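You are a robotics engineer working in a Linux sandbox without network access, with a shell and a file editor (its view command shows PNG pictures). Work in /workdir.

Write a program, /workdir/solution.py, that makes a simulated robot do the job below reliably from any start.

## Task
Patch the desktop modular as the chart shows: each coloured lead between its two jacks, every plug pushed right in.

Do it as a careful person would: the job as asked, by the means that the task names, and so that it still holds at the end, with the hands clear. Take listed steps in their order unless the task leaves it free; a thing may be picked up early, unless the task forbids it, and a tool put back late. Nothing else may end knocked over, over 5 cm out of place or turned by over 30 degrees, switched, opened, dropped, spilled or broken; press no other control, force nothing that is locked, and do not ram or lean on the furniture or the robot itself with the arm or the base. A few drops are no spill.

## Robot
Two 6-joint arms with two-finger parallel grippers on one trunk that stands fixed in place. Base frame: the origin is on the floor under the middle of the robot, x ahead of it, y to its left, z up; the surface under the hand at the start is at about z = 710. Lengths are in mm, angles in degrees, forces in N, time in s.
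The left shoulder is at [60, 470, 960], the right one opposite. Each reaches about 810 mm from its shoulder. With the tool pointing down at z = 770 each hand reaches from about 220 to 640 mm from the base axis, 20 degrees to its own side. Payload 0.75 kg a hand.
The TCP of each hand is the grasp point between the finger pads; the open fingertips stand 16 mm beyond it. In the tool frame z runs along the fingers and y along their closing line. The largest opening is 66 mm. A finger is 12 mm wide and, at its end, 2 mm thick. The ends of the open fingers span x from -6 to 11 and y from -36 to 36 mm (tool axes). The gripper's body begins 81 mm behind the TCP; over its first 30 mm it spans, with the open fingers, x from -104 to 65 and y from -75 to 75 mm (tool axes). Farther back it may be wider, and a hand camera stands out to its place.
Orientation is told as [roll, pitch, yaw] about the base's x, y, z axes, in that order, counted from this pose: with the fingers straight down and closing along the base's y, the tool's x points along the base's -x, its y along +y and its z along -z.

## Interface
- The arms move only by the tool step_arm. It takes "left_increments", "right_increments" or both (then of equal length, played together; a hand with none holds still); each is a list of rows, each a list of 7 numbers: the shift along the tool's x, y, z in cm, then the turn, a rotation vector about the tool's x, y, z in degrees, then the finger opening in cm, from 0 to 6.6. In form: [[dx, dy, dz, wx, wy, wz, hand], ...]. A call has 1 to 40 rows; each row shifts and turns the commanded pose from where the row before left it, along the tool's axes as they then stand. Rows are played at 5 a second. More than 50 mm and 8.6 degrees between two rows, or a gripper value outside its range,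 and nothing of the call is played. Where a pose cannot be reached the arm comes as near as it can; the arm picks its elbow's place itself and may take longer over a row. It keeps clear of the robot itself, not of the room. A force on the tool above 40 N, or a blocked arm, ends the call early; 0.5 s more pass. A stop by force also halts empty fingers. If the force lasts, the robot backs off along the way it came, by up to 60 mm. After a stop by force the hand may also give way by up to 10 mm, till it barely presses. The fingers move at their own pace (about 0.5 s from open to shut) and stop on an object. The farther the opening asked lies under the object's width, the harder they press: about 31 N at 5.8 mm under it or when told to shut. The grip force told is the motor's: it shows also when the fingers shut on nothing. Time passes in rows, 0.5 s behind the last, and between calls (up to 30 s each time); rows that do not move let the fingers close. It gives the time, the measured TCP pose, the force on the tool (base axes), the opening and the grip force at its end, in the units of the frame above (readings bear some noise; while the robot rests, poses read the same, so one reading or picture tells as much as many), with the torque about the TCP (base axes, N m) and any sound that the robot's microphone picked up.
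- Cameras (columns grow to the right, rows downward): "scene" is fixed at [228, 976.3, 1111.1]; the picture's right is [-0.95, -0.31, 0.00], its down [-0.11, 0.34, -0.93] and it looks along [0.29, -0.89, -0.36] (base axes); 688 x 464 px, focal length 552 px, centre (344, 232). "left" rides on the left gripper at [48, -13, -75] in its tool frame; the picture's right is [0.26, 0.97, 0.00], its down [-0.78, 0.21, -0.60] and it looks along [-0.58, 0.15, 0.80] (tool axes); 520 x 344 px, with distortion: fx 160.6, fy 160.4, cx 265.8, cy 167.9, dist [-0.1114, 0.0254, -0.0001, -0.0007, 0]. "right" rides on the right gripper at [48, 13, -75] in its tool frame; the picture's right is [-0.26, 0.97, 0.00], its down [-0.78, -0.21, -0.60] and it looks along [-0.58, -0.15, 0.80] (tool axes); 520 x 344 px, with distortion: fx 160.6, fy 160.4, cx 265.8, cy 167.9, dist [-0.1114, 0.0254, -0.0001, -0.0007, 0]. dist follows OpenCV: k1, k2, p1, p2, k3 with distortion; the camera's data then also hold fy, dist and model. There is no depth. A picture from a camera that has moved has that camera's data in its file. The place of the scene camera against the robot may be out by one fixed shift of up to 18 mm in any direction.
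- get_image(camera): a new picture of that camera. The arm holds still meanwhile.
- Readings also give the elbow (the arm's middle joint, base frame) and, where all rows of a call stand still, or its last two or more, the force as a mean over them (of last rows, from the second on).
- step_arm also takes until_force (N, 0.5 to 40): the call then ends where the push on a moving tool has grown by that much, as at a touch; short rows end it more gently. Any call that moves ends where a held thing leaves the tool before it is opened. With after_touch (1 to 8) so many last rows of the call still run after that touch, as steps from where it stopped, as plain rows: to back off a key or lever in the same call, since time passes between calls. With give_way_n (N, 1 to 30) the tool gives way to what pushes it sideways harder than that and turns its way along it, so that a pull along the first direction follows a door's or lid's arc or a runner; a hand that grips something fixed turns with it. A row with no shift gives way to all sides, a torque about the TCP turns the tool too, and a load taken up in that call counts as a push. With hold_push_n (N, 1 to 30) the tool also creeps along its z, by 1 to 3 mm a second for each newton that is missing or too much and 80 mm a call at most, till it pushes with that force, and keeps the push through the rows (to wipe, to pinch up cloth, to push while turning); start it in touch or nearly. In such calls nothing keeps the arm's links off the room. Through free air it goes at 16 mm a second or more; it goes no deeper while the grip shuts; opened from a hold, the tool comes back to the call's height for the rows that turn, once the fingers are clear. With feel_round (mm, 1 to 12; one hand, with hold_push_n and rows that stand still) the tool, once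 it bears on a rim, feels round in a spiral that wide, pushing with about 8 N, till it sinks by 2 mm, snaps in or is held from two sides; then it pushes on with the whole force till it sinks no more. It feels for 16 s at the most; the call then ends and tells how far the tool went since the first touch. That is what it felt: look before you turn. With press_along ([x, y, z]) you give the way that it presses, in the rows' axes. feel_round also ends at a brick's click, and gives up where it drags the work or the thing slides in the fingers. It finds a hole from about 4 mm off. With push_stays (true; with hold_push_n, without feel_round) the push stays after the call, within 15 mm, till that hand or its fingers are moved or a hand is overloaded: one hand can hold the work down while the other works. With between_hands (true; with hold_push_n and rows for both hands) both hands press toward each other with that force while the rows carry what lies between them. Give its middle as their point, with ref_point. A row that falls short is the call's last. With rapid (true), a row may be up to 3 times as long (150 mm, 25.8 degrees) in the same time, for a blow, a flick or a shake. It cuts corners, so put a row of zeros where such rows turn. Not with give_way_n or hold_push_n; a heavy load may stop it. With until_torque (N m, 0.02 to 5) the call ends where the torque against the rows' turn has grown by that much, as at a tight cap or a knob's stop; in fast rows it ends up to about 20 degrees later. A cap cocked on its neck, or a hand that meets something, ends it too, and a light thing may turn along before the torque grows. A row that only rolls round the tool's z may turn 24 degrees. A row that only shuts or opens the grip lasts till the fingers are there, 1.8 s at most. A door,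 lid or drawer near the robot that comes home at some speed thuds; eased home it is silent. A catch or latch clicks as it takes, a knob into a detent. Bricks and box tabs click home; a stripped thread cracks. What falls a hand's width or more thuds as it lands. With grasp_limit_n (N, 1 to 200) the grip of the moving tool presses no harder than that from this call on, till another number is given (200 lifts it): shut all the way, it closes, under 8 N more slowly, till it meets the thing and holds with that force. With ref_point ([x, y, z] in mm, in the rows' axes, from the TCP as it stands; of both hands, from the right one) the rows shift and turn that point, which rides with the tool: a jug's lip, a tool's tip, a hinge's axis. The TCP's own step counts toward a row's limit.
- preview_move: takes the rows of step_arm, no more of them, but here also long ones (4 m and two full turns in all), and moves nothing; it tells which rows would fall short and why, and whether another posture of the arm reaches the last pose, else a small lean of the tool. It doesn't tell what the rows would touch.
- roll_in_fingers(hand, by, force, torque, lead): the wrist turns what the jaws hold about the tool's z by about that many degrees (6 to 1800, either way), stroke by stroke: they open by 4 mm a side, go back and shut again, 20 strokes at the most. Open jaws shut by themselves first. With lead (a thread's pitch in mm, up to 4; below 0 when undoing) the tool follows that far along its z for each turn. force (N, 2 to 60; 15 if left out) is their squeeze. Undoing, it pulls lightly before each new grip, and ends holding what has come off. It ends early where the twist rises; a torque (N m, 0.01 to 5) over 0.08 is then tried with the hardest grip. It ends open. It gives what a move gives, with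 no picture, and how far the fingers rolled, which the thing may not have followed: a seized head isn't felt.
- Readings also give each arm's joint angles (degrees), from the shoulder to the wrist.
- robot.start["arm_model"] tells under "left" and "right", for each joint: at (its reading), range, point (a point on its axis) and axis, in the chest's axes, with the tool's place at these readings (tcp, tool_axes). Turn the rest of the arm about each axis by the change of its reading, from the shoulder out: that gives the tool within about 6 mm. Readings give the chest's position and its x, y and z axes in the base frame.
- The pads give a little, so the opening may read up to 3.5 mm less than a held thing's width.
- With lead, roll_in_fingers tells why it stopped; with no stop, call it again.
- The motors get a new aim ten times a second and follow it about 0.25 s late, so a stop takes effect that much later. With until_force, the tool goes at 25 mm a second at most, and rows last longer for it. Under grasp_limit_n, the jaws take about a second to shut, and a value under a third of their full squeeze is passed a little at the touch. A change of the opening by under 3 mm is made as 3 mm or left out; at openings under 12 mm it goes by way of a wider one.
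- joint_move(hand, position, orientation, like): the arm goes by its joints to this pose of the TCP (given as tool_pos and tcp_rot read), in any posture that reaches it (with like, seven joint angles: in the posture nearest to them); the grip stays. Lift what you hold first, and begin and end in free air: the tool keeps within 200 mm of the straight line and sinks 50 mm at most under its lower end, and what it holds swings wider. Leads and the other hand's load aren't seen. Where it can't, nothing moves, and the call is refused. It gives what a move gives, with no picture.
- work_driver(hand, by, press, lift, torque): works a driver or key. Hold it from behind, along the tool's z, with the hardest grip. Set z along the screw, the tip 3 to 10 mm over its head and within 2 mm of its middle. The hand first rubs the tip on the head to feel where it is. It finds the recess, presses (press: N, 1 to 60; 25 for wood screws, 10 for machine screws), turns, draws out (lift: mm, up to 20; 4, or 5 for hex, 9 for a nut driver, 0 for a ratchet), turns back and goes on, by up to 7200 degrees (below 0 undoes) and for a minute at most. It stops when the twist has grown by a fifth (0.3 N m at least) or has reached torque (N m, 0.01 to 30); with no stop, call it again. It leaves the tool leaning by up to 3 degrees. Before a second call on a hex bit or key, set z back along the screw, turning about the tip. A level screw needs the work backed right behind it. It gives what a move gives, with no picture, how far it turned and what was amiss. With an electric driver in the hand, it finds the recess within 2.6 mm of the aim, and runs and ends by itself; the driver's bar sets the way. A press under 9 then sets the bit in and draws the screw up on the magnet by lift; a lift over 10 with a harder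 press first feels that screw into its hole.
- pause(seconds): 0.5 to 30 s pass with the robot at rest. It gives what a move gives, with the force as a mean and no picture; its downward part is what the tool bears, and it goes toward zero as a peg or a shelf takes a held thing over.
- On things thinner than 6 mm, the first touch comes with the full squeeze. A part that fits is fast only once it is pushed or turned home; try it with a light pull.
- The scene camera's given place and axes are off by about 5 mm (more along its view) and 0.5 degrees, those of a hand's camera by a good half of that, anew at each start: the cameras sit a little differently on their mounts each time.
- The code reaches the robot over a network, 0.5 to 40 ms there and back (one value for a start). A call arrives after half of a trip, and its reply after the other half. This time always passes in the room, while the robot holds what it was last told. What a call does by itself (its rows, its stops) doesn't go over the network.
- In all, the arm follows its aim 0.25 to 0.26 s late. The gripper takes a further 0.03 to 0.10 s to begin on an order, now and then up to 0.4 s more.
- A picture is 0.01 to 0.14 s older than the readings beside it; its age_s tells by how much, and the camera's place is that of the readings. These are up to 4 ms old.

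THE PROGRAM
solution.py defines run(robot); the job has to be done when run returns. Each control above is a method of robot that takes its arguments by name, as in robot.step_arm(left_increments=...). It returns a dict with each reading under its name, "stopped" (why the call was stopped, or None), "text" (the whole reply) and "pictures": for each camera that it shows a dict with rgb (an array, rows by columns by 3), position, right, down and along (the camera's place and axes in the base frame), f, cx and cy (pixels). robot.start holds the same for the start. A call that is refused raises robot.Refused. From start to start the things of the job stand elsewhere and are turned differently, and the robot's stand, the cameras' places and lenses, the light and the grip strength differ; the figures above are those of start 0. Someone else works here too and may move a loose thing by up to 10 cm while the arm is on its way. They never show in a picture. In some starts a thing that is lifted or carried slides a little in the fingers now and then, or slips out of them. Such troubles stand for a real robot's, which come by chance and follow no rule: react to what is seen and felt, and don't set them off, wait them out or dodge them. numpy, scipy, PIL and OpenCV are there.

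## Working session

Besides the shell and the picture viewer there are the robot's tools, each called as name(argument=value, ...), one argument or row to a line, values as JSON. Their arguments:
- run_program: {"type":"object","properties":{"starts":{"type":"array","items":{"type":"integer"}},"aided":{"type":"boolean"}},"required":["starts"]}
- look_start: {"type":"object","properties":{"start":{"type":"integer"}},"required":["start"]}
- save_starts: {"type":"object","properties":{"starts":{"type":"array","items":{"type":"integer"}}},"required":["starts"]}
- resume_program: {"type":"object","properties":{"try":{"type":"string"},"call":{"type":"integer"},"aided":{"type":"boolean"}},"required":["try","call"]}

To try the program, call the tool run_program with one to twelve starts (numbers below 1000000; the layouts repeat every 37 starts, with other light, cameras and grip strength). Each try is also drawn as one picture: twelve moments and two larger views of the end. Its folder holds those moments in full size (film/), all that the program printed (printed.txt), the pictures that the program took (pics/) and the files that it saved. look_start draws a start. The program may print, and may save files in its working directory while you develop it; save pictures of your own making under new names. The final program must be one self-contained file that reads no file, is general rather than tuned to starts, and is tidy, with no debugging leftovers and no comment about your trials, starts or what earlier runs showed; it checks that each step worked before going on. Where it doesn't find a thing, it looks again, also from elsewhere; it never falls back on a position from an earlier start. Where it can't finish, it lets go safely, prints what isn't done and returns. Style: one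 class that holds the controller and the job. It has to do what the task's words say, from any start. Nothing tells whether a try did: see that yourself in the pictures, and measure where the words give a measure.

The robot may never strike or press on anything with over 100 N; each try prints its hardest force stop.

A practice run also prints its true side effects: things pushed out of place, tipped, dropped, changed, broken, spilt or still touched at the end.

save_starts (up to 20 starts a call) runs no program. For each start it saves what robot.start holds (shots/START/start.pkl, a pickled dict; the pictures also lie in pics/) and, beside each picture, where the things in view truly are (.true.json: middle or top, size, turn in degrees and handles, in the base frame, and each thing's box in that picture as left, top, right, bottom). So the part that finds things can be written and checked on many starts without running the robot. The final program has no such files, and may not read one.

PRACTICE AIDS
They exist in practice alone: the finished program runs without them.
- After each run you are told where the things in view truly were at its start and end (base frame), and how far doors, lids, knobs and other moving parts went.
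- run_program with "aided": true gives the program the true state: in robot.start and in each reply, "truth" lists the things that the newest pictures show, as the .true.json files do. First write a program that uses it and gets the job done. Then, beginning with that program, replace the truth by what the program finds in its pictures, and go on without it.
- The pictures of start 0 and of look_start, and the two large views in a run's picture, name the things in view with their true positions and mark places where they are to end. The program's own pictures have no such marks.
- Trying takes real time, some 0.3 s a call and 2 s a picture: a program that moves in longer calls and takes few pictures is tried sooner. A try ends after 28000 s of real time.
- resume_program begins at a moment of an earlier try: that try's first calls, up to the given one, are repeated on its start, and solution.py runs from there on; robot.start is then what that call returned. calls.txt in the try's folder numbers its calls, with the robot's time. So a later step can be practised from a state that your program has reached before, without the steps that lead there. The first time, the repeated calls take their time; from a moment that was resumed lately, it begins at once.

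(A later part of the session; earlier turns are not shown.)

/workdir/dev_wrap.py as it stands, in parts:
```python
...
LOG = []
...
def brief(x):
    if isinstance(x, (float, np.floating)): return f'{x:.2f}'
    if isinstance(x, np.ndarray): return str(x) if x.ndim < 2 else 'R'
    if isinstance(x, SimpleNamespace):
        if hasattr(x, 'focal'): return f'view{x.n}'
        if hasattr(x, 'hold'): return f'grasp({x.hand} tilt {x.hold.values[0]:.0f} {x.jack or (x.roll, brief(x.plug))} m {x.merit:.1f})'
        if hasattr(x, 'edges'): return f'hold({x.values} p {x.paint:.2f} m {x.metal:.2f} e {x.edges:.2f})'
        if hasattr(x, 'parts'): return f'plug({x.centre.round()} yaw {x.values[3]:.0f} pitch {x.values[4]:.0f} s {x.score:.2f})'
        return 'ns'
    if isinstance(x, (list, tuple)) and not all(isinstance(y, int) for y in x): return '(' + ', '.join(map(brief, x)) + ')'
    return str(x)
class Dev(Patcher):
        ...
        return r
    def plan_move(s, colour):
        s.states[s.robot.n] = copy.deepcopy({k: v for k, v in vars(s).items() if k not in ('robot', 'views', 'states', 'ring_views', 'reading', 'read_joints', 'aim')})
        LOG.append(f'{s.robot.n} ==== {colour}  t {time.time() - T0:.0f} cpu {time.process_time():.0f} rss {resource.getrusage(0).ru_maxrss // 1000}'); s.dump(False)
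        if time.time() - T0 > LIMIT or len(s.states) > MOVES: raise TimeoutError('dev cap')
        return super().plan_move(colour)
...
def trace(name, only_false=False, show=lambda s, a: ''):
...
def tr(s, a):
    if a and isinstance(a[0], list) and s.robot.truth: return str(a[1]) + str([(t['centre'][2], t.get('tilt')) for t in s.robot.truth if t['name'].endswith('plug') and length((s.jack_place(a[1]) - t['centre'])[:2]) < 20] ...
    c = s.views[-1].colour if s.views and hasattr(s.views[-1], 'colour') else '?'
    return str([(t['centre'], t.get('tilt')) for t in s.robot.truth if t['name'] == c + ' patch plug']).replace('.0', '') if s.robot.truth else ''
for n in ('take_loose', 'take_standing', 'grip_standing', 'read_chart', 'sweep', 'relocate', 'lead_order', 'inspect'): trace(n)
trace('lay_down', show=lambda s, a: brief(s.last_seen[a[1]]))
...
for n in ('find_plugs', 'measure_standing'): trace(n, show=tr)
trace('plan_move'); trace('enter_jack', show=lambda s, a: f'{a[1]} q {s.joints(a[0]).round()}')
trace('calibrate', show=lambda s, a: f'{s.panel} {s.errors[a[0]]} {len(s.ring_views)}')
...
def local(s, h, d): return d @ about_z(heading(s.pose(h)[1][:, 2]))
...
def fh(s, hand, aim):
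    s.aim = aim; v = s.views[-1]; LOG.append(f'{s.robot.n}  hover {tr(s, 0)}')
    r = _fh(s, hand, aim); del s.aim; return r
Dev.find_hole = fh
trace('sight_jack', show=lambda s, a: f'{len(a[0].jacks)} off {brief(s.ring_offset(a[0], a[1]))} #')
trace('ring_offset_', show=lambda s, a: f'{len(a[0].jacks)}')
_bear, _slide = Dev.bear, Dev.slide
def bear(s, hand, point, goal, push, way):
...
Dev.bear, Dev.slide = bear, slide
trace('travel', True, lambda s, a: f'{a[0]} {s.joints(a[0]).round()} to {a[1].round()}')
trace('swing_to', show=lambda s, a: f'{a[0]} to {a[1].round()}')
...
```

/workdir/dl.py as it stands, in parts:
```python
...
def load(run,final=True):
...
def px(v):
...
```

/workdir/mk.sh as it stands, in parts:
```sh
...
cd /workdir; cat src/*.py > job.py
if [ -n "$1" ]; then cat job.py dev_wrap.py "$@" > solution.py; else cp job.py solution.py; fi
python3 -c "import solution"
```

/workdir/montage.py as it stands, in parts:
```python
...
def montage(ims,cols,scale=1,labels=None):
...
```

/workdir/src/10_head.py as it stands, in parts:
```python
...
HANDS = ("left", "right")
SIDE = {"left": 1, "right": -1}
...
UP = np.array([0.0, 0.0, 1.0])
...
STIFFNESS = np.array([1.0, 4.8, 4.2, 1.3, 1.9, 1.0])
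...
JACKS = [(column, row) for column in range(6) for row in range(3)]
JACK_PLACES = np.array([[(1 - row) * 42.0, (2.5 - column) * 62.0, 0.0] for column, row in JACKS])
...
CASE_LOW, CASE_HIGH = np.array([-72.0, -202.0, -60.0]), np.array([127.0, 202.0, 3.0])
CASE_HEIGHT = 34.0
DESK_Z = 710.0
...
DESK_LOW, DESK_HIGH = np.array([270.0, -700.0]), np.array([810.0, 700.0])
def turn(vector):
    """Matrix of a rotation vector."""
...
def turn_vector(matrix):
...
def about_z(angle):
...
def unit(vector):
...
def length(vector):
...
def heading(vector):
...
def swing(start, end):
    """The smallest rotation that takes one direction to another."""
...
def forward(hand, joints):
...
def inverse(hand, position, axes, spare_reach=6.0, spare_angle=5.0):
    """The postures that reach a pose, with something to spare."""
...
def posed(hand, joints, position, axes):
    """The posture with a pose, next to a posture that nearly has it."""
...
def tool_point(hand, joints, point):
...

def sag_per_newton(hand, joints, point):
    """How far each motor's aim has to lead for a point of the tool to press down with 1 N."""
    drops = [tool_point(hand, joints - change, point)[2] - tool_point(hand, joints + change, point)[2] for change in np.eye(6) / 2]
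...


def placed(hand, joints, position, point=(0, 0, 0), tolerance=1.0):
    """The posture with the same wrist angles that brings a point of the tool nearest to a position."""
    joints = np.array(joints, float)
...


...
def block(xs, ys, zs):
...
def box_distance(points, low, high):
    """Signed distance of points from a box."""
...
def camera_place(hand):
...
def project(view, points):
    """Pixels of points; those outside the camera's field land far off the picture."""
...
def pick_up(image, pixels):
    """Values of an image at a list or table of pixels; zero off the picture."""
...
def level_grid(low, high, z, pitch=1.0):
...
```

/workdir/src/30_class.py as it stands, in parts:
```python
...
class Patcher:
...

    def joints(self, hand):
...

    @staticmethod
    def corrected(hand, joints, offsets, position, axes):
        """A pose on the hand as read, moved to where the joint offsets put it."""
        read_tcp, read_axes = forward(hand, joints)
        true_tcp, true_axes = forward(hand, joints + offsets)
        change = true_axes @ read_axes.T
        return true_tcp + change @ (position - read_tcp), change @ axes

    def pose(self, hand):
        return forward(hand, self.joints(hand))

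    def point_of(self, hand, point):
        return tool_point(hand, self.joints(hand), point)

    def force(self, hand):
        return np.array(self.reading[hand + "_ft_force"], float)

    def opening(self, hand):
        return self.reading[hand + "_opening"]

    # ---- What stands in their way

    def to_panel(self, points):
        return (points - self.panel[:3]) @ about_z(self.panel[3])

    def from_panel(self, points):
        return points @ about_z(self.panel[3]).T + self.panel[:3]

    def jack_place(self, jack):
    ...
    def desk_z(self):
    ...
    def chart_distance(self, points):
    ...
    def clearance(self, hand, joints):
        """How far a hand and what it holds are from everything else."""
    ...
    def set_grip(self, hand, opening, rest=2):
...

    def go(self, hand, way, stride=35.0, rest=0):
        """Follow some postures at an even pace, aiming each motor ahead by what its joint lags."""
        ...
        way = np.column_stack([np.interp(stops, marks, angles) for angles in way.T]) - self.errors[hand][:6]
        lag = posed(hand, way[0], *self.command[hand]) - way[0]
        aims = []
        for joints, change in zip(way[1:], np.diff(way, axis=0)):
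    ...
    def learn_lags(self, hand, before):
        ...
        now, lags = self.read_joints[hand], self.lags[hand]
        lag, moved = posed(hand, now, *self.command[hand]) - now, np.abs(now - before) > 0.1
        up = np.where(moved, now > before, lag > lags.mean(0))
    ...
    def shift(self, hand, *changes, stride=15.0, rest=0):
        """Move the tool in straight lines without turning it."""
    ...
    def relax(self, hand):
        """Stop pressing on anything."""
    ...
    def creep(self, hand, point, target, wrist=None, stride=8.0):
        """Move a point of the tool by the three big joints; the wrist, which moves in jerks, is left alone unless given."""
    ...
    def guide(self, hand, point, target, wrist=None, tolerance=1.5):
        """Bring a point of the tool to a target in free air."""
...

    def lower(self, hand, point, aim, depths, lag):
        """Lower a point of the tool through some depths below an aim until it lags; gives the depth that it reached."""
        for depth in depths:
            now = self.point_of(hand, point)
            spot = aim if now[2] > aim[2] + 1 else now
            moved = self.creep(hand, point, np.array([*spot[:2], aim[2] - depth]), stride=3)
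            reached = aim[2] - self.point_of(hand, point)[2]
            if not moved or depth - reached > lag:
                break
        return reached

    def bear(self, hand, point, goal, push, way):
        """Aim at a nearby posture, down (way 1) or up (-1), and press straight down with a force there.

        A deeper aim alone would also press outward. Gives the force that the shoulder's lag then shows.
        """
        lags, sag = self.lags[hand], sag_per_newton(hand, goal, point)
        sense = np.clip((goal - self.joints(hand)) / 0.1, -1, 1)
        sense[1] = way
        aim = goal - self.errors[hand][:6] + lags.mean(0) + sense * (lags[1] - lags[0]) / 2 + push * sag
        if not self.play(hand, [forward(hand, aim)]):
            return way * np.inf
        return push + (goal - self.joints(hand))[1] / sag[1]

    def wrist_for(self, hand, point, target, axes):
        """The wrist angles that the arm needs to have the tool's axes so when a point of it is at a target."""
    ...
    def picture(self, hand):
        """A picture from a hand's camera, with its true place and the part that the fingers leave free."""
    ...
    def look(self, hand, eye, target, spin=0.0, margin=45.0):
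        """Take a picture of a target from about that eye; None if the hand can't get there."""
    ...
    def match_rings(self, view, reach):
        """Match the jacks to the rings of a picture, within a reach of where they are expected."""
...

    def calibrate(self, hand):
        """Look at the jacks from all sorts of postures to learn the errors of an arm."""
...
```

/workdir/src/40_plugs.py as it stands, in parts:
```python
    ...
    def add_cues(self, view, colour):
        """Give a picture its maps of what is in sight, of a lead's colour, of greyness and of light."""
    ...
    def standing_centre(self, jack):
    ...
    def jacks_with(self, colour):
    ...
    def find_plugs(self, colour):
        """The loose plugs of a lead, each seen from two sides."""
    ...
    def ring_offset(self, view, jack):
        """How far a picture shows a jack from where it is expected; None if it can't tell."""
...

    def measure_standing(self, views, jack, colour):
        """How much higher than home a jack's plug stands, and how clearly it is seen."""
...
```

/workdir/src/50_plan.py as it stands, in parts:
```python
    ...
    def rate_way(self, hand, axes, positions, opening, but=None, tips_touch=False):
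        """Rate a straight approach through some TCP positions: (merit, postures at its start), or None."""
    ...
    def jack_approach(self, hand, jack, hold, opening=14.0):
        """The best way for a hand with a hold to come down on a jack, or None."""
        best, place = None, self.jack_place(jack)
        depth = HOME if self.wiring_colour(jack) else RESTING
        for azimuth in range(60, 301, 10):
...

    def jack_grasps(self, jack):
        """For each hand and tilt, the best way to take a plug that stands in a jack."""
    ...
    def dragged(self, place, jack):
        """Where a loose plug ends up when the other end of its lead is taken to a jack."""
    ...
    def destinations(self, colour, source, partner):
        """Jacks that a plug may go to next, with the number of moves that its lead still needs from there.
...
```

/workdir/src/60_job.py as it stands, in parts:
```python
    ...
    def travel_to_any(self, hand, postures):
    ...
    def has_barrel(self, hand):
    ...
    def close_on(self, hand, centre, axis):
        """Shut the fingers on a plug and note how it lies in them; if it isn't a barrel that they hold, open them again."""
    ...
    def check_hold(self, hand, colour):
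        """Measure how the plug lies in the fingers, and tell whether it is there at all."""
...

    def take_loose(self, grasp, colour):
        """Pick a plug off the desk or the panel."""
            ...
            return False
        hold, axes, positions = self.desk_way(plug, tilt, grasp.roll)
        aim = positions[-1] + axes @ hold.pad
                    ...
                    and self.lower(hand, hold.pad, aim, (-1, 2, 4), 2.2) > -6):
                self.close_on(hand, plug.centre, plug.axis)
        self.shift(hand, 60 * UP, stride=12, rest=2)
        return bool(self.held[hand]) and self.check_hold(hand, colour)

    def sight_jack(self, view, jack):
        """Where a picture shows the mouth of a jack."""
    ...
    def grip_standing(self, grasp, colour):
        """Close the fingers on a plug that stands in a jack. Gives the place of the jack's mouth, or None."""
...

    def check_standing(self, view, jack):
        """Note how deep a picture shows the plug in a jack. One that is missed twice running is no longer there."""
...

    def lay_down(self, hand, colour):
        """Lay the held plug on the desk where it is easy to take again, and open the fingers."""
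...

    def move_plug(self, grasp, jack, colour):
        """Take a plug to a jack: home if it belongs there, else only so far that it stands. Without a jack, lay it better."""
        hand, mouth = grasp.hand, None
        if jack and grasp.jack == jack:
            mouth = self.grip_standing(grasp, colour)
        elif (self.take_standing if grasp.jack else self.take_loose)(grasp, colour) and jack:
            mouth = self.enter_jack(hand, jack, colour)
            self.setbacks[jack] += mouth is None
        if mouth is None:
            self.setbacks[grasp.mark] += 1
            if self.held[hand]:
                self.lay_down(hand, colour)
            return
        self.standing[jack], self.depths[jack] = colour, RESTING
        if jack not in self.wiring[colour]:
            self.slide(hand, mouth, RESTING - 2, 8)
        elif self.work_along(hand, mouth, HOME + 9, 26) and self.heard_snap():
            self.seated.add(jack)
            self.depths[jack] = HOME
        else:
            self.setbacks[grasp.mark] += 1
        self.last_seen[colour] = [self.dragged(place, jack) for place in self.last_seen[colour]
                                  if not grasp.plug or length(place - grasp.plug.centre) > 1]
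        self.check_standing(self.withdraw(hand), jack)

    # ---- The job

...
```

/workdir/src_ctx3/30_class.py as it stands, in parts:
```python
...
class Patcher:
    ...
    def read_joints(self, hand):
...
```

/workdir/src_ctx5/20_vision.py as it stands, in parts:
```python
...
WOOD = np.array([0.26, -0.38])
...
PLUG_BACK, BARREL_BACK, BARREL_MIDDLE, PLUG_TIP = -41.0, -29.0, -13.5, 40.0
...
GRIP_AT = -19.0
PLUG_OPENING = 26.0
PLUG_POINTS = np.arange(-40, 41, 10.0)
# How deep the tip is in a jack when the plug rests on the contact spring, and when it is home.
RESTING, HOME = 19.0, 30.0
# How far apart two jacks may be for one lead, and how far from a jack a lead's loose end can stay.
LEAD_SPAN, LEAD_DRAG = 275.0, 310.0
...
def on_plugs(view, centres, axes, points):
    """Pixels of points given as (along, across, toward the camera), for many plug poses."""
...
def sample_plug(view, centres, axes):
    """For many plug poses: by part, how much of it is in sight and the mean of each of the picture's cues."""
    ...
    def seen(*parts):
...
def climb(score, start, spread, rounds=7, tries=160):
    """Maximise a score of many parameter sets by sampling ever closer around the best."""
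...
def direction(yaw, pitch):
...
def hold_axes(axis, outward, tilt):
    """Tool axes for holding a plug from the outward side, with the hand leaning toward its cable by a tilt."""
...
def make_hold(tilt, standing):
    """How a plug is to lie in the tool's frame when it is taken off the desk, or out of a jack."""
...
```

View /workdir/v.png

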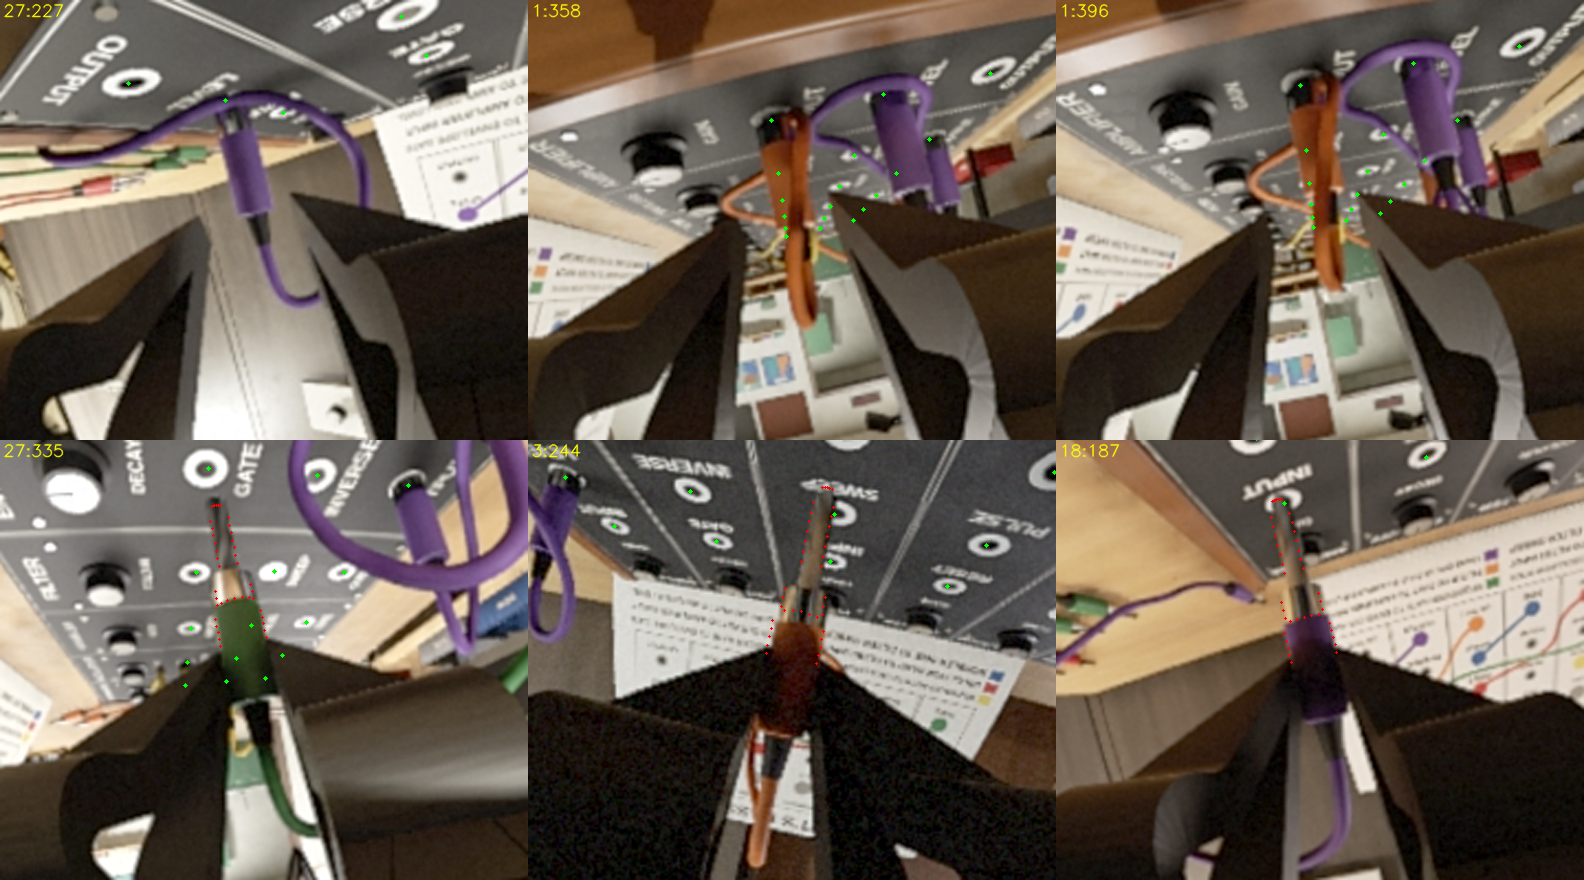

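```bash
cd /workdir
python3 - <<'EOF'
def sub(f, a, b):
    s=open(f).read(); assert s.count(a)==1,(f,a,s.count(a)); open(f,'w').write(s.replace(a,b))
def cut(f, a, b, new):
    s=open(f).read(); i=s.index(a); j=s.index(b,i) if b else len(s); open(f,'w').write(s[:i]+new+s[j:])
cut('src/10_head.py','def sag_per_newton','def placed(','''def lead_per_newton(hand, joints, point):
    """How far each motor's aim has to lead for a point of the tool to push with 1 N along each base axis."""
    slopes = [tool_point(hand, joints + change, point) - tool_point(hand, joints - change, point) for change in np.eye(6) / 2]
    return np.degrees(slopes) / 1000 / STIFFNESS[:, None]


''')
sub('src/20_vision.py','''# How deep the tip is in a jack when the plug rests on the contact spring, and when it is home.
RESTING, HOME = 19.0, 30.0''','''# How deep the tip is in a jack when the plug just stands in it, and when it is home.
STANDING, HOME = 12.0, 30.0
CABLE_RADIUS = 2.5''')
sub('src/50_plan.py','else RESTING','else STANDING + 7')
sub('src/30_class.py','''        lag = posed(hand, way[0], *self.command[hand]) - way[0]
        aims = []''','''        lag, aims = self.lag(hand), []''')
sub('src/30_class.py','''        lag, moved = posed(hand, now, *self.command[hand]) - now, np.abs(now - before) > 0.1''','''        lag, moved = self.lag(hand), np.abs(now - before) > 0.1''')
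sub('src/30_class.py','''    def go(self, hand''','''    def lag(self, hand):
        return posed(hand, self.read_joints[hand], *self.command[hand]) - self.read_joints[hand]

    def go(self, hand''')
cut('src/30_class.py','    def lower(','    def wrist_for','''    def lower(self, hand, point, aim, depths, lag):
        """Lower a point of the tool through some depths below an aim until it lags; gives the depth that it reached."""
        for depth in depths:
            now = self.point_of(hand, point)
            spot = aim if now[2] > aim[2] + 1 else now
            moved = self.creep(hand, point, np.array([*spot[:2], aim[2] - depth]), stride=3)
            reached = aim[2] - self.point_of(hand, point)[2]
            if not moved or depth - reached > lag:
                break
        return reached

    def pushing_aim(self, hand, point, goal, idle, down, side=(0, 0, 0)):
        """The command with which a point of the tool, at a nearby posture, pushes down (or up) and to a side with given forces.

        A deeper aim alone would push outward as well. The joints that need not move keep their idle lag.
        """
        lead = lead_per_newton(hand, goal, point)
        sense = np.clip((goal - self.joints(hand) + lead @ side) / 0.1, -1, 1)
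        sense[1] = np.copysign(1, down)
        lag = idle + np.abs(sense) * (np.choose(sense > 0, self.lags[hand]) - idle)
        return forward(hand, goal - self.errors[hand][:6] + lag + lead @ (side - down * UP))

''')
sub('src/30_class.py','''    def calibrate(self''','''    def refind_panel(self, hand):
        """Find the modular anew, by its dark top and then by its rings, in case it has been moved."""
        for y in (60, -20, 140):
            target = self.panel[:3] + [10, y * SIDE[hand], 0]
            view = self.look(hand, target + [-50, 50 * SIDE[hand], 250], target)
            if view and self.fit_panel(view):
                return True
        return False

    def fit_panel(self, view):
        grey = (np.clip(1.5 - 2 * length(self.tints(view)) / length(WOOD), -0.5, 0.5)
                - (view.rgb.mean(-1) > np.median(view.rgb))).astype(np.float32) * view.free
        spots = level_grid((-110, -230), (165, 235), 0, 9).reshape(-1, 3)
        inside = np.clip(-box_distance(spots[:, :2], PANEL_LOW, PANEL_HIGH) / 6, -1, 1)

        def on_panels(places, points):
            cos, sin = np.cos(np.radians(places[:, 2:])), np.sin(np.radians(places[:, 2:]))
            return np.stack([places[:, :1] + points[:, 0] * cos - points[:, 1] * sin,
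                             places[:, 1:2] + points[:, 0] * sin + points[:, 1] * cos, self.panel[2] + 0 * points[:, 0] * cos], -1)

        def score(places):
            return pick_up(grey + 0.5 * view.free, project(view, on_panels(places, spots))) @ inside

        before = self.panel
        places = block(np.arange(-120, 121, 15), np.arange(-120, 121, 15), (-16, -8, 0, 8, 16)) + before[[0, 1, 3]]
        place = climb(score, places[score(places).argmax()], (8, 8, 4))[0]
        self.panel = np.insert(place, 2, before[2])
        if self.match_rings(view, 14) < 4:
            self.panel = before
            return False
        place = least_squares(lambda place: (project(view, on_panels(place[None], JACK_PLACES[view.jacks])[0]) - view.pixels).ravel(),
                              place, loss="soft_l1").x
        self.panel = np.insert(place, 2, before[2])
        if np.abs(self.panel - before).max() < 2.5 and abs(place[2] - before[3]) < 0.8:
            self.panel = before
        return True

    def calibrate(self''')
sub('src/10_head.py','CASE_HEIGHT = 34.0','PANEL_LOW, PANEL_HIGH = np.array([-70.0, -187.0]), np.array([124.0, 187.0])\nCASE_HEIGHT = 34.0')

# ---- perception
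cut('src/40_plugs.py','    def measure_standing',None,'''    def measure_standing(self, view, jack, colour):
        """How much higher than home a jack's plug stands, and how clearly it is seen."""
        self.add_cues(view, colour)
        rises = np.arange(-5, 26, 0.5)
        centres = self.sight_jack(view, jack) + (PLUG_TIP - HOME + rises[:, None]) * UP
        sight, paint, _, _ = sample_plug(view, centres, np.tile(-UP, (len(rises), 1)))
        best = np.argmax(sight["barrel"] * (paint["barrel"] - 0.33 * paint["collar"] - 0.33 * paint["relief"]))
        return rises[best], sight["barrel"][best] * (paint["barrel"][best] - 0.5 * paint["by barrel"][best])

    def sight_jack(self, view, jack):
        """Where a picture shows the mouth of a jack."""
        offset = self.ring_offset(view, jack)
        return self.jack_place(jack) + (0 if offset is None else offset)

    def cable_by(self, view, mouth):
        """The nearest point of a cable that seems to lie by a jack's mouth and the direction across it, or None."""
        tints = self.tints(view)
        painted = (length(tints) > 0.27) & (view.rgb.max(-1) > 30) & (view.free > 0)
        painted = painted.astype(np.uint8)
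        hold, (tcp, axes) = self.held[view.hand], view.tool
        plugs = [(self.standing_centre(jack), -UP) for jack in self.standing] + [(tcp + axes @ hold.centre, axes @ hold.axis)]
        for (centre, axis), (back, front, radius) in itertools.product(plugs, ((-36, 14, 9.0), (14, 42, 4.2))):
            corners = on_plugs(view, centre[None], axis[None], block((back, front), (-radius, radius), (-radius, radius)))[0]
            if (centre - view.position) @ view.axes[:, 2] > 45:
                cv2.fillConvexPoly(painted, cv2.convexHull(corners.astype(np.int32)), 0)
        grid = level_grid(mouth - 18, mouth + 18, mouth[2] + CABLE_RADIUS)
        parts, _ = ndimage.label(pick_up(painted.astype(np.float32), project(view, grid)) > 0.6)
        distances = np.where(parts > 0, length((grid - mouth)[..., :2]), np.inf)
        if np.sum(distances < 7.5) < 5:
            return None
        points = grid[(parts == parts.flat[distances.argmin()]) & (distances < 17)]
        across = np.append(np.linalg.eigh(np.cov(points[:, :2].T))[1][:, 0], 0)
        offset = (points.mean(0) - mouth) @ across
        return mouth + offset * across, across * np.copysign(1, offset)
''')

# ---- planning
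cut('src/50_plan.py','    @staticmethod\n    def desk_way','    def jack_grasps','''    @staticmethod
    def desk_way(plug, tilt, roll, aside):
        """Hold, tool axes and TCP positions for taking a loose plug, with the hand rolled and shifted to one side of it."""
        hold = make_hold(tilt, False)
        outward = turn(roll * plug.axis) @ unit(UP - plug.axis * plug.axis[2])
        axes = hold_axes(plug.axis, outward, tilt)
        tcp = plug.centre - axes @ hold.centre + aside * unit(axes[:, 1] * [1, 1, 0])
        return hold, axes, [tcp + 55 * UP - 25 * plug.axis, tcp + 22 * UP, tcp]

    def desk_grasps(self, plug, tilts=(45, 40, 33, 25, 15)):
        """For each hand and tilt, the best way to take a loose plug."""
        for hand, tilt in itertools.product(HANDS, tilts):
            best = None
            for roll, aside in ((0, 0), (0, 3), (10, 0), (10, 3), (19, 1), (19, 4), (27, 5)):
                cost = (roll / 24) ** 2 + aside / 15 + (45 - tilt) / 55
                for side in (1, -1)[:1 + (roll + aside > 0)] if best is None or best.merit < 1.5 - cost else ():
                    hold, axes, positions = self.desk_way(plug, tilt, side * roll, side * aside)
                    rating = self.rate_way(hand, axes, positions, PLUG_OPENING, tips_touch=True)
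                    mark = hand, plug.colour, tilt, side * roll
                    merit = rating[0] - cost - 0.4 * self.setbacks[mark] if rating else None
                    if rating and (best is None or merit > best.merit):
                        best = SimpleNamespace(hand=hand, plug=plug, jack=None, hold=hold, lean=(side * roll, side * aside),
                                               mark=mark, postures=rating[1], merit=merit)
            if best:
                yield best

''')
cut('src/50_plan.py','    def plan_move',None,'''    def showing_postures(self, hand, colour):
        """Postures in which the held plug lies level and the hand's camera sees it against the bare desk, the nearest first."""
        hold, now = self.held[hand], self.pose(hand)[0]
        options = []
        for x, y, yaw in itertools.product((-30, 30, 90), range(-270, 271, 60), range(-75, 76, 25)):
            centre, axis = self.from_panel(np.array([x, y, 135.0])), direction(yaw, 0.0)
            axes = hold_axes(axis, UP, hold.values[0])
            tcp = centre - axes @ hold.centre
            sights = centre + np.outer((-15, 15, 50), axis) - (tcp + axes @ camera_place(hand))
            behind = tcp + axes @ camera_place(hand) + sights * (self.desk_z() - tcp[2] - axes[2] @ camera_place(hand)) / sights[:, 2:]
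            tether = max((length(centre - self.jack_place(jack)) for jack in self.jacks_with(colour)), default=0)
            if (tether < LEAD_DRAG - 30 and sights[:, 2].max() < 0 and self.chart_distance(behind).min() > 30
                    and box_distance(behind[:, :2], DESK_LOW, DESK_HIGH).max() < -20
                    and box_distance(self.to_panel(behind)[:, :2], CASE_LOW[:2], CASE_HIGH[:2]).min() > 45):
                options.append((length(tcp - now) + abs(yaw), len(options), tcp, axes))
        for _, _, tcp, axes in sorted(options):
            postures = [q for q in inverse(hand, tcp, axes, 10) if abs(q[4]) > 9 and self.clearance(hand, q) > 30]
            if postures:
                yield postures

    def plan_move(self, colour):
        """The best next move for a lead: a grasp, and the jack to take the plug to (None to lay it better first)."""
        jacks = self.jacks_with(colour)
        for jack in set(jacks).intersection(self.wiring[colour]) - self.seated:
            grasps = list(self.jack_grasps(jack))
            if grasps and self.setbacks["push", jack] < (5 if len(jacks) > 1 else 2):
                return max(grasps, key=lambda grasp: grasp.merit), jack
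        if len(jacks) > 1:
            return self.best_transfer(colour, [(list(self.jack_grasps(jack)), jack, other)
                                               for jack, other in itertools.permutations(jacks) if jack not in self.wiring[colour]])
        plugs = self.find_plugs(colour)
        grasps = [list(self.desk_grasps(plug)) for plug in plugs]
        merits = [max((grasp.merit for grasp in some), default=-np.inf) for some in grasps]
        partners = jacks * len(plugs) or plugs[::-1]
        sources = [(some, None, partner) for some, partner in zip(grasps, partners)]
        # A plug that is hard to reach goes first: the other one's move would drag it further in.
        hard = [k for k, merit in enumerate(merits) if merit < min(0.9, max(merits) - 0.3)]
        for choice in ([hard] if hard else []) + [range(len(plugs))]:
            move = self.best_transfer(colour, [sources[k] for k in choice])
            others = [] if move else [grasp for k in choice for grasp in self.desk_grasps(plugs[k], (33, 18, 3, -15, -30))]
            if move or others:
                return move or (max(others, key=lambda grasp: grasp.merit), None)
        return None

    def best_transfer(self, colour, sources):
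        """The best grasp and jack for some plugs, each given by its grasps, the jack that it stands in, and its partner."""
        best, least = None, np.inf
        for grasps, source, partner in sources:
            for cost, jack in self.destinations(colour, source, partner) if grasps else ():
                for grasp in sorted(grasps, key=lambda grasp: -grasp.merit):
                    part = cost - 0.4 * grasp.merit
                    approach = part - 0.4 * 1.6 < least and self.jack_approach(grasp.hand, jack, grasp.hold)
                    if approach and part - 0.4 * approach.merit < least:
                        best, least = (grasp, jack), part - 0.4 * approach.merit
        return best
''')

# ---- handling
sub('src/60_job.py','''        hold, axes, positions = self.desk_way(plug, tilt, grasp.roll)''','''        hold, axes, positions = self.desk_way(plug, tilt, *grasp.lean)''')
sub('src/60_job.py','''                self.close_on(hand, plug.centre, plug.axis)
''','''                if grasp.lean[0]:
                    self.set_grip(hand, 17.0)
                    self.lower(hand, hold.pad, self.point_of(hand, hold.pad), (5,), 0)
                self.close_on(hand, plug.centre, plug.axis)
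''')
sub('src/60_job.py','''    def take_loose(self''','''    def inspect_hold(self, hand, colour):
        """Take the held plug to where it is seen well and measure it anew."""
        for postures in itertools.islice(self.showing_postures(hand, colour), 3):
            if self.has_barrel(hand) and self.travel_to_any(hand, postures):
                return self.check_hold(hand, colour)
        return False

    def take_loose(self''')
cut('src/60_job.py','    def sight_jack','    def check_standing','''    def grip_standing(self, grasp):
        """Close the fingers on a plug that stands in a jack. Gives the place of the jack's mouth, or None."""
        hand, jack, hold, axes = grasp.hand, grasp.jack, grasp.hold, grasp.axes
        outward = unit(-axes[:, 2] * [1, 1, 0])
        aim = self.standing_centre(jack) - GRIP_AT * UP
        self.grip[hand] = PLUG_OPENING
        if not (self.travel_to_any(hand, grasp.postures)
                and self.guide(hand, hold.pad, aim + 22 * UP + 22 * outward, self.wrist_for(hand, hold.pad, aim, axes), 3)):
            return None
        view = self.picture(hand)
        if not self.check_standing(view, jack):
            self.shift(hand, 45 * UP)
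            self.refind_panel(hand)
            return None
        mouth = self.sight_jack(view, jack)
        centre = mouth + (PLUG_TIP - self.depths[jack]) * UP
        aim = centre - GRIP_AT * UP
        if (self.guide(hand, hold.pad, aim + 3 * UP + 18 * outward, tolerance=2.5) and self.guide(hand, hold.pad, aim)
                and self.close_on(hand, centre, -UP)):
            return np.array([*self.point_of(hand, self.held[hand].pad)[:2], mouth[2]])
        self.withdraw(hand)
        self.check_standing(self.picture(hand), jack, 0.9)
        return None

''')
cut('src/60_job.py','    def check_standing','    def lay_down','''    def check_standing(self, view, jack, clearly=0.5):
        """Note how deep a picture shows the plug in a jack. One that is missed twice running is no longer there."""
        colour = self.standing[jack]
        rise, clearness = self.measure_standing(view, jack, colour)
        there = clearness > clearly and rise > -4
        self.missed[jack] = 0 if there else self.missed[jack] + 1
        if there:
            self.depths[jack] = HOME - rise
        elif self.missed[jack] > 1:
            self.last_seen[colour] = [self.jack_place(jack)]
            self.forget(jack)
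        return there

    def forget(self, jack):
        del self.standing[jack]
        self.seated.discard(jack)
        self.missed[jack] = 0

    def withdraw(self, hand):
        """Let go of a plug in a jack and back away from it; gives a picture of it."""
        self.relax(hand)
        self.set_grip(hand, PLUG_OPENING)
        self.held[hand] = None
        self.shift(hand, -33 * self.pose(hand)[1][:, 2] + 5 * UP, stride=12)
        view = self.picture(hand)
        self.shift(hand, 45 * UP)
        return view

    def tip_of(self, hand):
        return self.held[hand].centre + PLUG_TIP * self.held[hand].axis

    def heard_snap(self):
        return any("snap" in sound for sound in self.sounds)

    def slide(self, hand, mouth, depth, limit):
        """Move the held plug along its jack to a depth or until it snaps home, with a limited force.

        The pads are kept on the jack's axis, or the plug would cant; where it sticks, it is rocked.
        Gives the depth reached, or minus infinity if the plug turns out not to be in the jack.
        """
        hold, axes, idle = self.held[hand], self.pose(hand)[1], self.lag(hand)
        along = (hold.pad - hold.centre) @ hold.axis
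        pad = hold.centre + along * hold.axis
        axes = swing(axes @ (hold.axis * [1, 0, 1]), -UP) @ axes
        level = mouth + (PLUG_TIP - along) * UP
        astray = (self.point_of(hand, pad) - level) * [1, 1, 0]
        sunk = (level - self.point_of(hand, pad))[2]
        way, push, stuck = np.sign(depth - sunk), 0.0, False
        self.sounds = []
        for _ in range(18):
            if way * (depth - sunk) < 0 or push > limit or self.heard_snap():
                break
            axes = axes @ about_z(turn_vector(axes.T @ self.pose(hand)[1])[2])
            target = level - (sunk + way * (1 if stuck else 3)) * UP + astray * np.clip((13 - sunk) / 6, 0, 1)
            goal = posed(hand, self.joints(hand), target - axes @ pad, axes)
            push += 2.5 if stuck else 1.0
            sides = 3.5 * direction(np.arange(0, 405, 45.0), 0.0) if stuck and push > 7 and sunk > 8 else []
            if not self.play(hand, [self.pushing_aim(hand, pad, goal, idle, way * push, side) for side in [*sides, 0 * UP]]):
                break
            now = self.point_of(hand, pad)
            stuck, sunk = way * ((level - now)[2] - sunk) < 1.2, (level - now)[2]
            if way > 0 and length((now - target)[:2]) > 5 and not self.heard_snap():
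                return -np.inf
            missing = (goal - self.joints(hand))[1] / -lead_per_newton(hand, goal, pad)[1, 2]
            push = max(push + way * missing, push if stuck else 0)
        return sunk

    def take_standing(self, grasp):
        """Draw a plug out of the jack in which it stands."""
        mouth = self.grip_standing(grasp)
        if mouth is None:
            return False
        if self.slide(grasp.hand, mouth, 4, 20) > 4:
            self.withdraw(grasp.hand)
            return False
        self.forget(grasp.jack)
        self.shift(grasp.hand, 55 * UP, stride=10)
        return self.has_barrel(grasp.hand)

    def hover(self, hand, jack):
        """Hold the plug upright over a jack. Gives a picture from there, or None."""
        approach = self.jack_approach(hand, jack, self.held[hand])
        if not (approach and self.travel_to_any(hand, approach.postures) and self.has_barrel(hand)):
            return None
        self.setbacks[approach.mark] += 0.5
        tip, place = self.tip_of(hand), self.jack_place(jack)
        if self.guide(hand, tip, place + 22 * UP, self.wrist_for(hand, tip, place - 3 * UP, approach.axes), 2.5):
            return self.picture(hand)
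        self.shift(hand, 40 * UP)
        return None

    def enter_jack(self, hand, jack):
        """Bring the held plug's tip into a jack. Gives the place of the jack's mouth, or None."""
        view = self.hover(hand, jack)
        offset = view and self.ring_offset(view, jack)
        if view and (offset is None or length(offset) > 5):
            self.shift(hand, 55 * UP)
            self.refind_panel(hand)
            view = self.hover(hand, jack)
        if view is None:
            return None
        mouth = self.sight_jack(view, jack)
        for attempt in range(1 + min(self.setbacks[jack], 2)):
            cable = self.cable_by(view, mouth)
            if cable is None:
                break
            self.sweep(hand, mouth, *cable, 17 + 7 * attempt)
            view = self.picture(hand)
        if self.find_hole(hand, mouth):
            return mouth
        self.shift(hand, 55 * UP)
        return None

    def sweep(self, hand, mouth, cable, across, reach):
        """Push a cable away from a jack with the tip of the held plug."""
        tip, beside = self.tip_of(hand), 6 * np.cross(UP, across)
        ends = [mouth + side + reach * across for side in (beside, -beside)]
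        rooms = [self.clearance(hand, placed(hand, self.joints(hand), end + 10 * UP, tip)) for end in ends]
        end = ends[int(np.argmax(rooms))]
        start = end - (reach + 9 - (cable - mouth) @ across) * across
        if max(rooms) > 0 and self.guide(hand, tip, start + 8 * UP, tolerance=2.5):
            self.touch(hand, tip, start)
            level = min(self.point_of(hand, tip)[2], mouth[2] + 2)
            self.creep(hand, tip, np.array([*end[:2], level]), stride=4)
            self.creep(hand, tip, end + 14 * UP)
        self.guide(hand, tip, mouth + 22 * UP, tolerance=3)

    def touch(self, hand, point, spot):
        """Lower a point of the tool to a spot and press lightly straight down; gives where it gets to."""
        goals = [placed(hand, self.joints(hand), spot - depth * UP, point, 0.05) for depth in (-2, 0, 1.5)]
        self.play(hand, [self.pushing_aim(hand, point, goal, self.lag(hand), push) for goal, push in zip(goals, (0, 0, 2.5))], 1)
        return self.point_of(hand, point)

    def find_hole(self, hand, mouth):
        """Touch the panel near a jack's mouth, each time where the hole is then most likely, until the held plug goes in."""
        tip = self.tip_of(hand)
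        offsets = level_grid((-10, -6), (10.1, 6.1), 0, 0.5).reshape(-1, 3)
        odds = sum(share * np.exp(-0.5 * length(offsets[:, :2] / spread) ** 2) / np.prod(spread)
                   for share, spread in ((0.7, (1.7, 1.1)), (0.3, (4.0, 2.2))))
        spots = mouth + (offsets + [0.7, 0, 0]) @ about_z(heading(self.pose(hand)[1][:, 2])).T

        def catch(distance):
            return 0.92 * np.exp(-(distance / 1.8) ** 4)

        catches = catch(length(spots[:, None] - spots))
        levels, drift = [], np.zeros(3)
        for _ in range(10):
            spot = np.array([*(spots[np.argmax(catches @ odds)] - drift)[:2], np.median(levels or mouth[2])])
            if not (self.has_barrel(hand) and self.guide(hand, tip, spot + 4.5 * UP, tolerance=1.3)):
                break
            touch = self.touch(hand, tip, spot)
            if touch[2] < spot[2] - (0.9 if levels else 1.6):
                depth = self.slide(hand, mouth, STANDING, 9)
                if depth > max(mouth[2] - spot[2], 0) + 8:
                    return True
                if depth < -5 or (levels and depth > mouth[2] - levels[0] + 4):
                    break
            levels.append(np.clip(touch[2], mouth[2] - 6, mouth[2] + 10))
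            drift = 0.5 * (drift + (touch - spot) * [1, 1, 0])
            odds = odds * (1 - catch(length((spots - touch)[:, :2])))
            self.creep(hand, tip, np.array([*touch[:2], max(spot[2], touch[2]) + 8]), stride=5)
        return False

    def push_home(self, hand, jack, mouth):
        """Push the held plug home; tell whether it is in the jack at all."""
        depth = self.slide(hand, mouth, HOME + 7, 26)
        if self.heard_snap():
            self.seated.add(jack)
        else:
            self.setbacks["push", jack] += 1
        return jack in self.seated or 0 < depth < HOME + 7 or self.force(hand)[2] > 16

    def insert(self, hand, jack, colour):
        """Put the held plug into a jack: home if it belongs there, else only so far that it stands."""
        for attempt in range(3):
            mouth = self.enter_jack(hand, jack)
            if mouth is not None:
                if jack not in self.wiring[colour] or self.push_home(hand, jack, mouth):
                    return True
                self.shift(hand, 80 * UP, stride=8)
            self.setbacks[jack] += 1
            if not (self.inspect_hold(hand, colour) and is_firm(self.held[hand])):
                break
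        return False

''')
cut('src/60_job.py','    def move_plug','    # ---- The job','''    def move_plug(self, grasp, jack, colour):
        """Take a plug to a jack, or without a jack lay it better. One that twice failed to go home is put in afresh."""
        hand = grasp.hand
        if jack and grasp.jack == jack and self.setbacks["push", jack] % 2:
            mouth = self.grip_standing(grasp)
            done = mouth is not None
            if done:
                self.push_home(hand, jack, mouth)
        else:
            taken = self.take_standing(grasp) if grasp.jack else self.take_loose(grasp, colour) and is_firm(self.held[hand])
            self.setbacks[jack] += grasp.jack == jack
            done = taken and jack and self.insert(hand, jack, colour)
        if not done or (jack in self.wiring[colour] and jack not in self.seated):
            self.setbacks[grasp.mark] += 1
        if done:
            self.standing[jack], self.depths[jack] = colour, STANDING
            self.last_seen[colour] = [self.dragged(place, jack) for place in self.last_seen[colour]
                                      if not grasp.plug or length(place - grasp.plug.centre) > 1]
            self.check_standing(self.withdraw(hand), jack)
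        elif self.held[hand]:
            self.lay_down(hand, colour)

''')
open('src/20_vision.py','a').write('''

def is_firm(hold):
    """Whether a measured hold is good enough to put the plug in a jack with."""
    return 8 < hold.values[0] < 64 and -11 < hold.values[1] < 7 and hold.edges > 0.5
''')
# dev wrapper
cut('dev_wrap.py','_bear, _slide','trace(\'travel\'','''_slide, _play = Dev.slide, Dev.play
def play(s, hand, poses, rest=0):
    r = _play(s, hand, poses, rest)
    if s.tag == 'slide':
        h = s.held[hand]; d = local(s, hand, s.point_of(hand, h.centre + h.axis * ((h.pad - h.centre) @ h.axis)) - s.mouth)
        s.steps.append(f'{s.mouth[2] - s.point_of(hand, s.tip_of(hand))[2]:.0f}{"~" if len(poses) > 1 else ":"}{s.down:.0f}({d[0]:.1f},{d[1]:.1f})')
    return r
_pa = Dev.pushing_aim
def pa(s, hand, point, goal, idle, down, side=(0, 0, 0)): s.down = down; return _pa(s, hand, point, goal, idle, down, side)
def slide(s, hand, mouth, depth, limit):
    s.mouth, s.steps, old, s.tag = mouth, [], s.tag, 'slide'; r = _slide(s, hand, mouth, depth, limit); s.tag = old
    LOG.append(f'{s.robot.n}  slide {depth:.0f} ' + ' '.join(s.steps) + (' SNAP' if s.heard_snap() else '' if r > -99 else ' ASTRAY')); return r
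Dev.play, Dev.slide, Dev.pushing_aim = play, slide, pa
_touch = Dev.touch
def touch(s, hand, point, spot):
    r = _touch(s, hand, point, spot); LOG.append(f'{s.robot.n}  T {local(s, hand, r - getattr(s, "aim", spot))}'); return r
Dev.touch = touch
trace('refind_panel', show=lambda s, a: f'{s.panel}'); trace('inspect_hold'); trace('hover', True)
_cb = Dev.cable_by
def cb(s, view, mouth):
    r = _cb(s, view, mouth)
    if r: LOG.append(f'{s.robot.n}  CABLE {length(r[0] - mouth):.1f} dir {heading(r[1]):.0f}')
    return r
Dev.cable_by = cb
''')
s=open('dev_wrap.py').read()
s=s.replace("(x.roll, brief(x.plug))","(x.lean, brief(x.plug))").replace("isinstance(a[0], list) and s.robot.truth","len(a) == 3 and s.robot.truth")
s=s.replace("trace('sight_jack', show","trace('sight_jack_', show").replace("LOG.append(f'{s.robot.n}  hover {tr(s, 0)}')","LOG.append(f'{s.robot.n}  ring {len(getattr(v, \"jacks\", []))} {aim - min((s.jack_place(j) for j in JACKS), key=lambda p: length(p - aim))}')")
s=s.replace("trace('enter_jack', show","trace('enter_jack', show").replace("'sweep', 'relocate', ","'sweep', ")
open('dev_wrap.py','w').write(s)
EOF
cat > lg2.sh <<'EOF'
#!/bin/bash
# lg2.sh run [from to] : one line per move
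grep -vE "calibrate|read_chart|survey|lead_order|find_plugs|take_loose  -> True|close_on|swing_to|enter_jack.*\]$|heard snap|take_standing  -> True|grip_standing  -> \[|inspect_hold  -> True|sweep" runs/$1/log.txt | awk -v a=${2:-0} -v b=${3:-99999} '$1>=a && $1<=b' | sed -E 's/ +/ /g; s/\. / /g; s/\.\]/]/g; s/\[ /[/g; s/ \]/]/g; s/ pitch -?0//; s/plug\(//; s/\(grasp\(//; s/plan_move -> //; s/ F \[.*//; s/open 1[0-9.]+ .*//; s/check_hold hold/C/; s/lower at/L/; s/measure_standing/M/; s/ cpu.*//; s/out of reach.*short by/OOR/; s/the force on the tool passed its limit at/FORCE/; s/\(the readings.*//; s/stopped in row//; s/'"'"'//g' | { [ -z "$XY" ] && sed -E 's/([0-9])\([-0-9.]+,[-0-9.]+\) /\1 /g' || cat; } | awk '{ if ($2=="====") {printf "\n%s %s: ", $1, $3} else {$1=""; printf "%s;", $0} } END {print ""}'
EOF
chmod +x lg2.sh; ./mk.sh dev_cfg.py dev_all.py && cat > t_cab.py <<'EOF'
import sys
from dl import *
ims=[];lab=[]
for run in sys.argv[1:]:
    b,V=load(run); b.depths=collections.defaultdict(lambda:18)
    for v in V:
        if v.tag in('enter_jack','hover') and getattr(v,'hold',None) is not None:
            px(v); b.held={v.hand:v.hold}; b.standing=v.standing; b.seated=v.seated
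            tip=v.tool[0]+v.tool[1]@(v.hold.centre+40*v.hold.axis); j=min(JACKS,key=lambda j:length(b.jack_place(j)-tip))
            m=b.sight_jack(v,j); c=b.cable_by(v,m)
            u=project(v,m).astype(int); im=(255*(v.rgb[...,::-1]/255)**0.65).astype(np.uint8); im=cv2.copyMakeBorder(im,40,40,40,40,0)[u[1]+8:u[1]+72,u[0]+8:u[0]+72]; im=cv2.resize(im,None,fx=2.4,fy=2.4,interpolation=cv2.INTER_CUBIC)
            P=lambda p:tuple(np.round((project(v,p)-u+32.5)*2.4).astype(int))
            cv2.circle(im,P(m),2,(0,255,0),-1)
            if c: cv2.arrowedLine(im,P(c[0]),P(c[0]+10*c[1]),(255,255,0),2)
            ims.append(im); lab.append(f'{run[9:]}:{v.n}')
cv2.imwrite('v.png',montage(ims,10,1,lab))
EOF
python3 t_cab.py 026_start{3,5,17,18,27,1}
```

```text
(no output)
```

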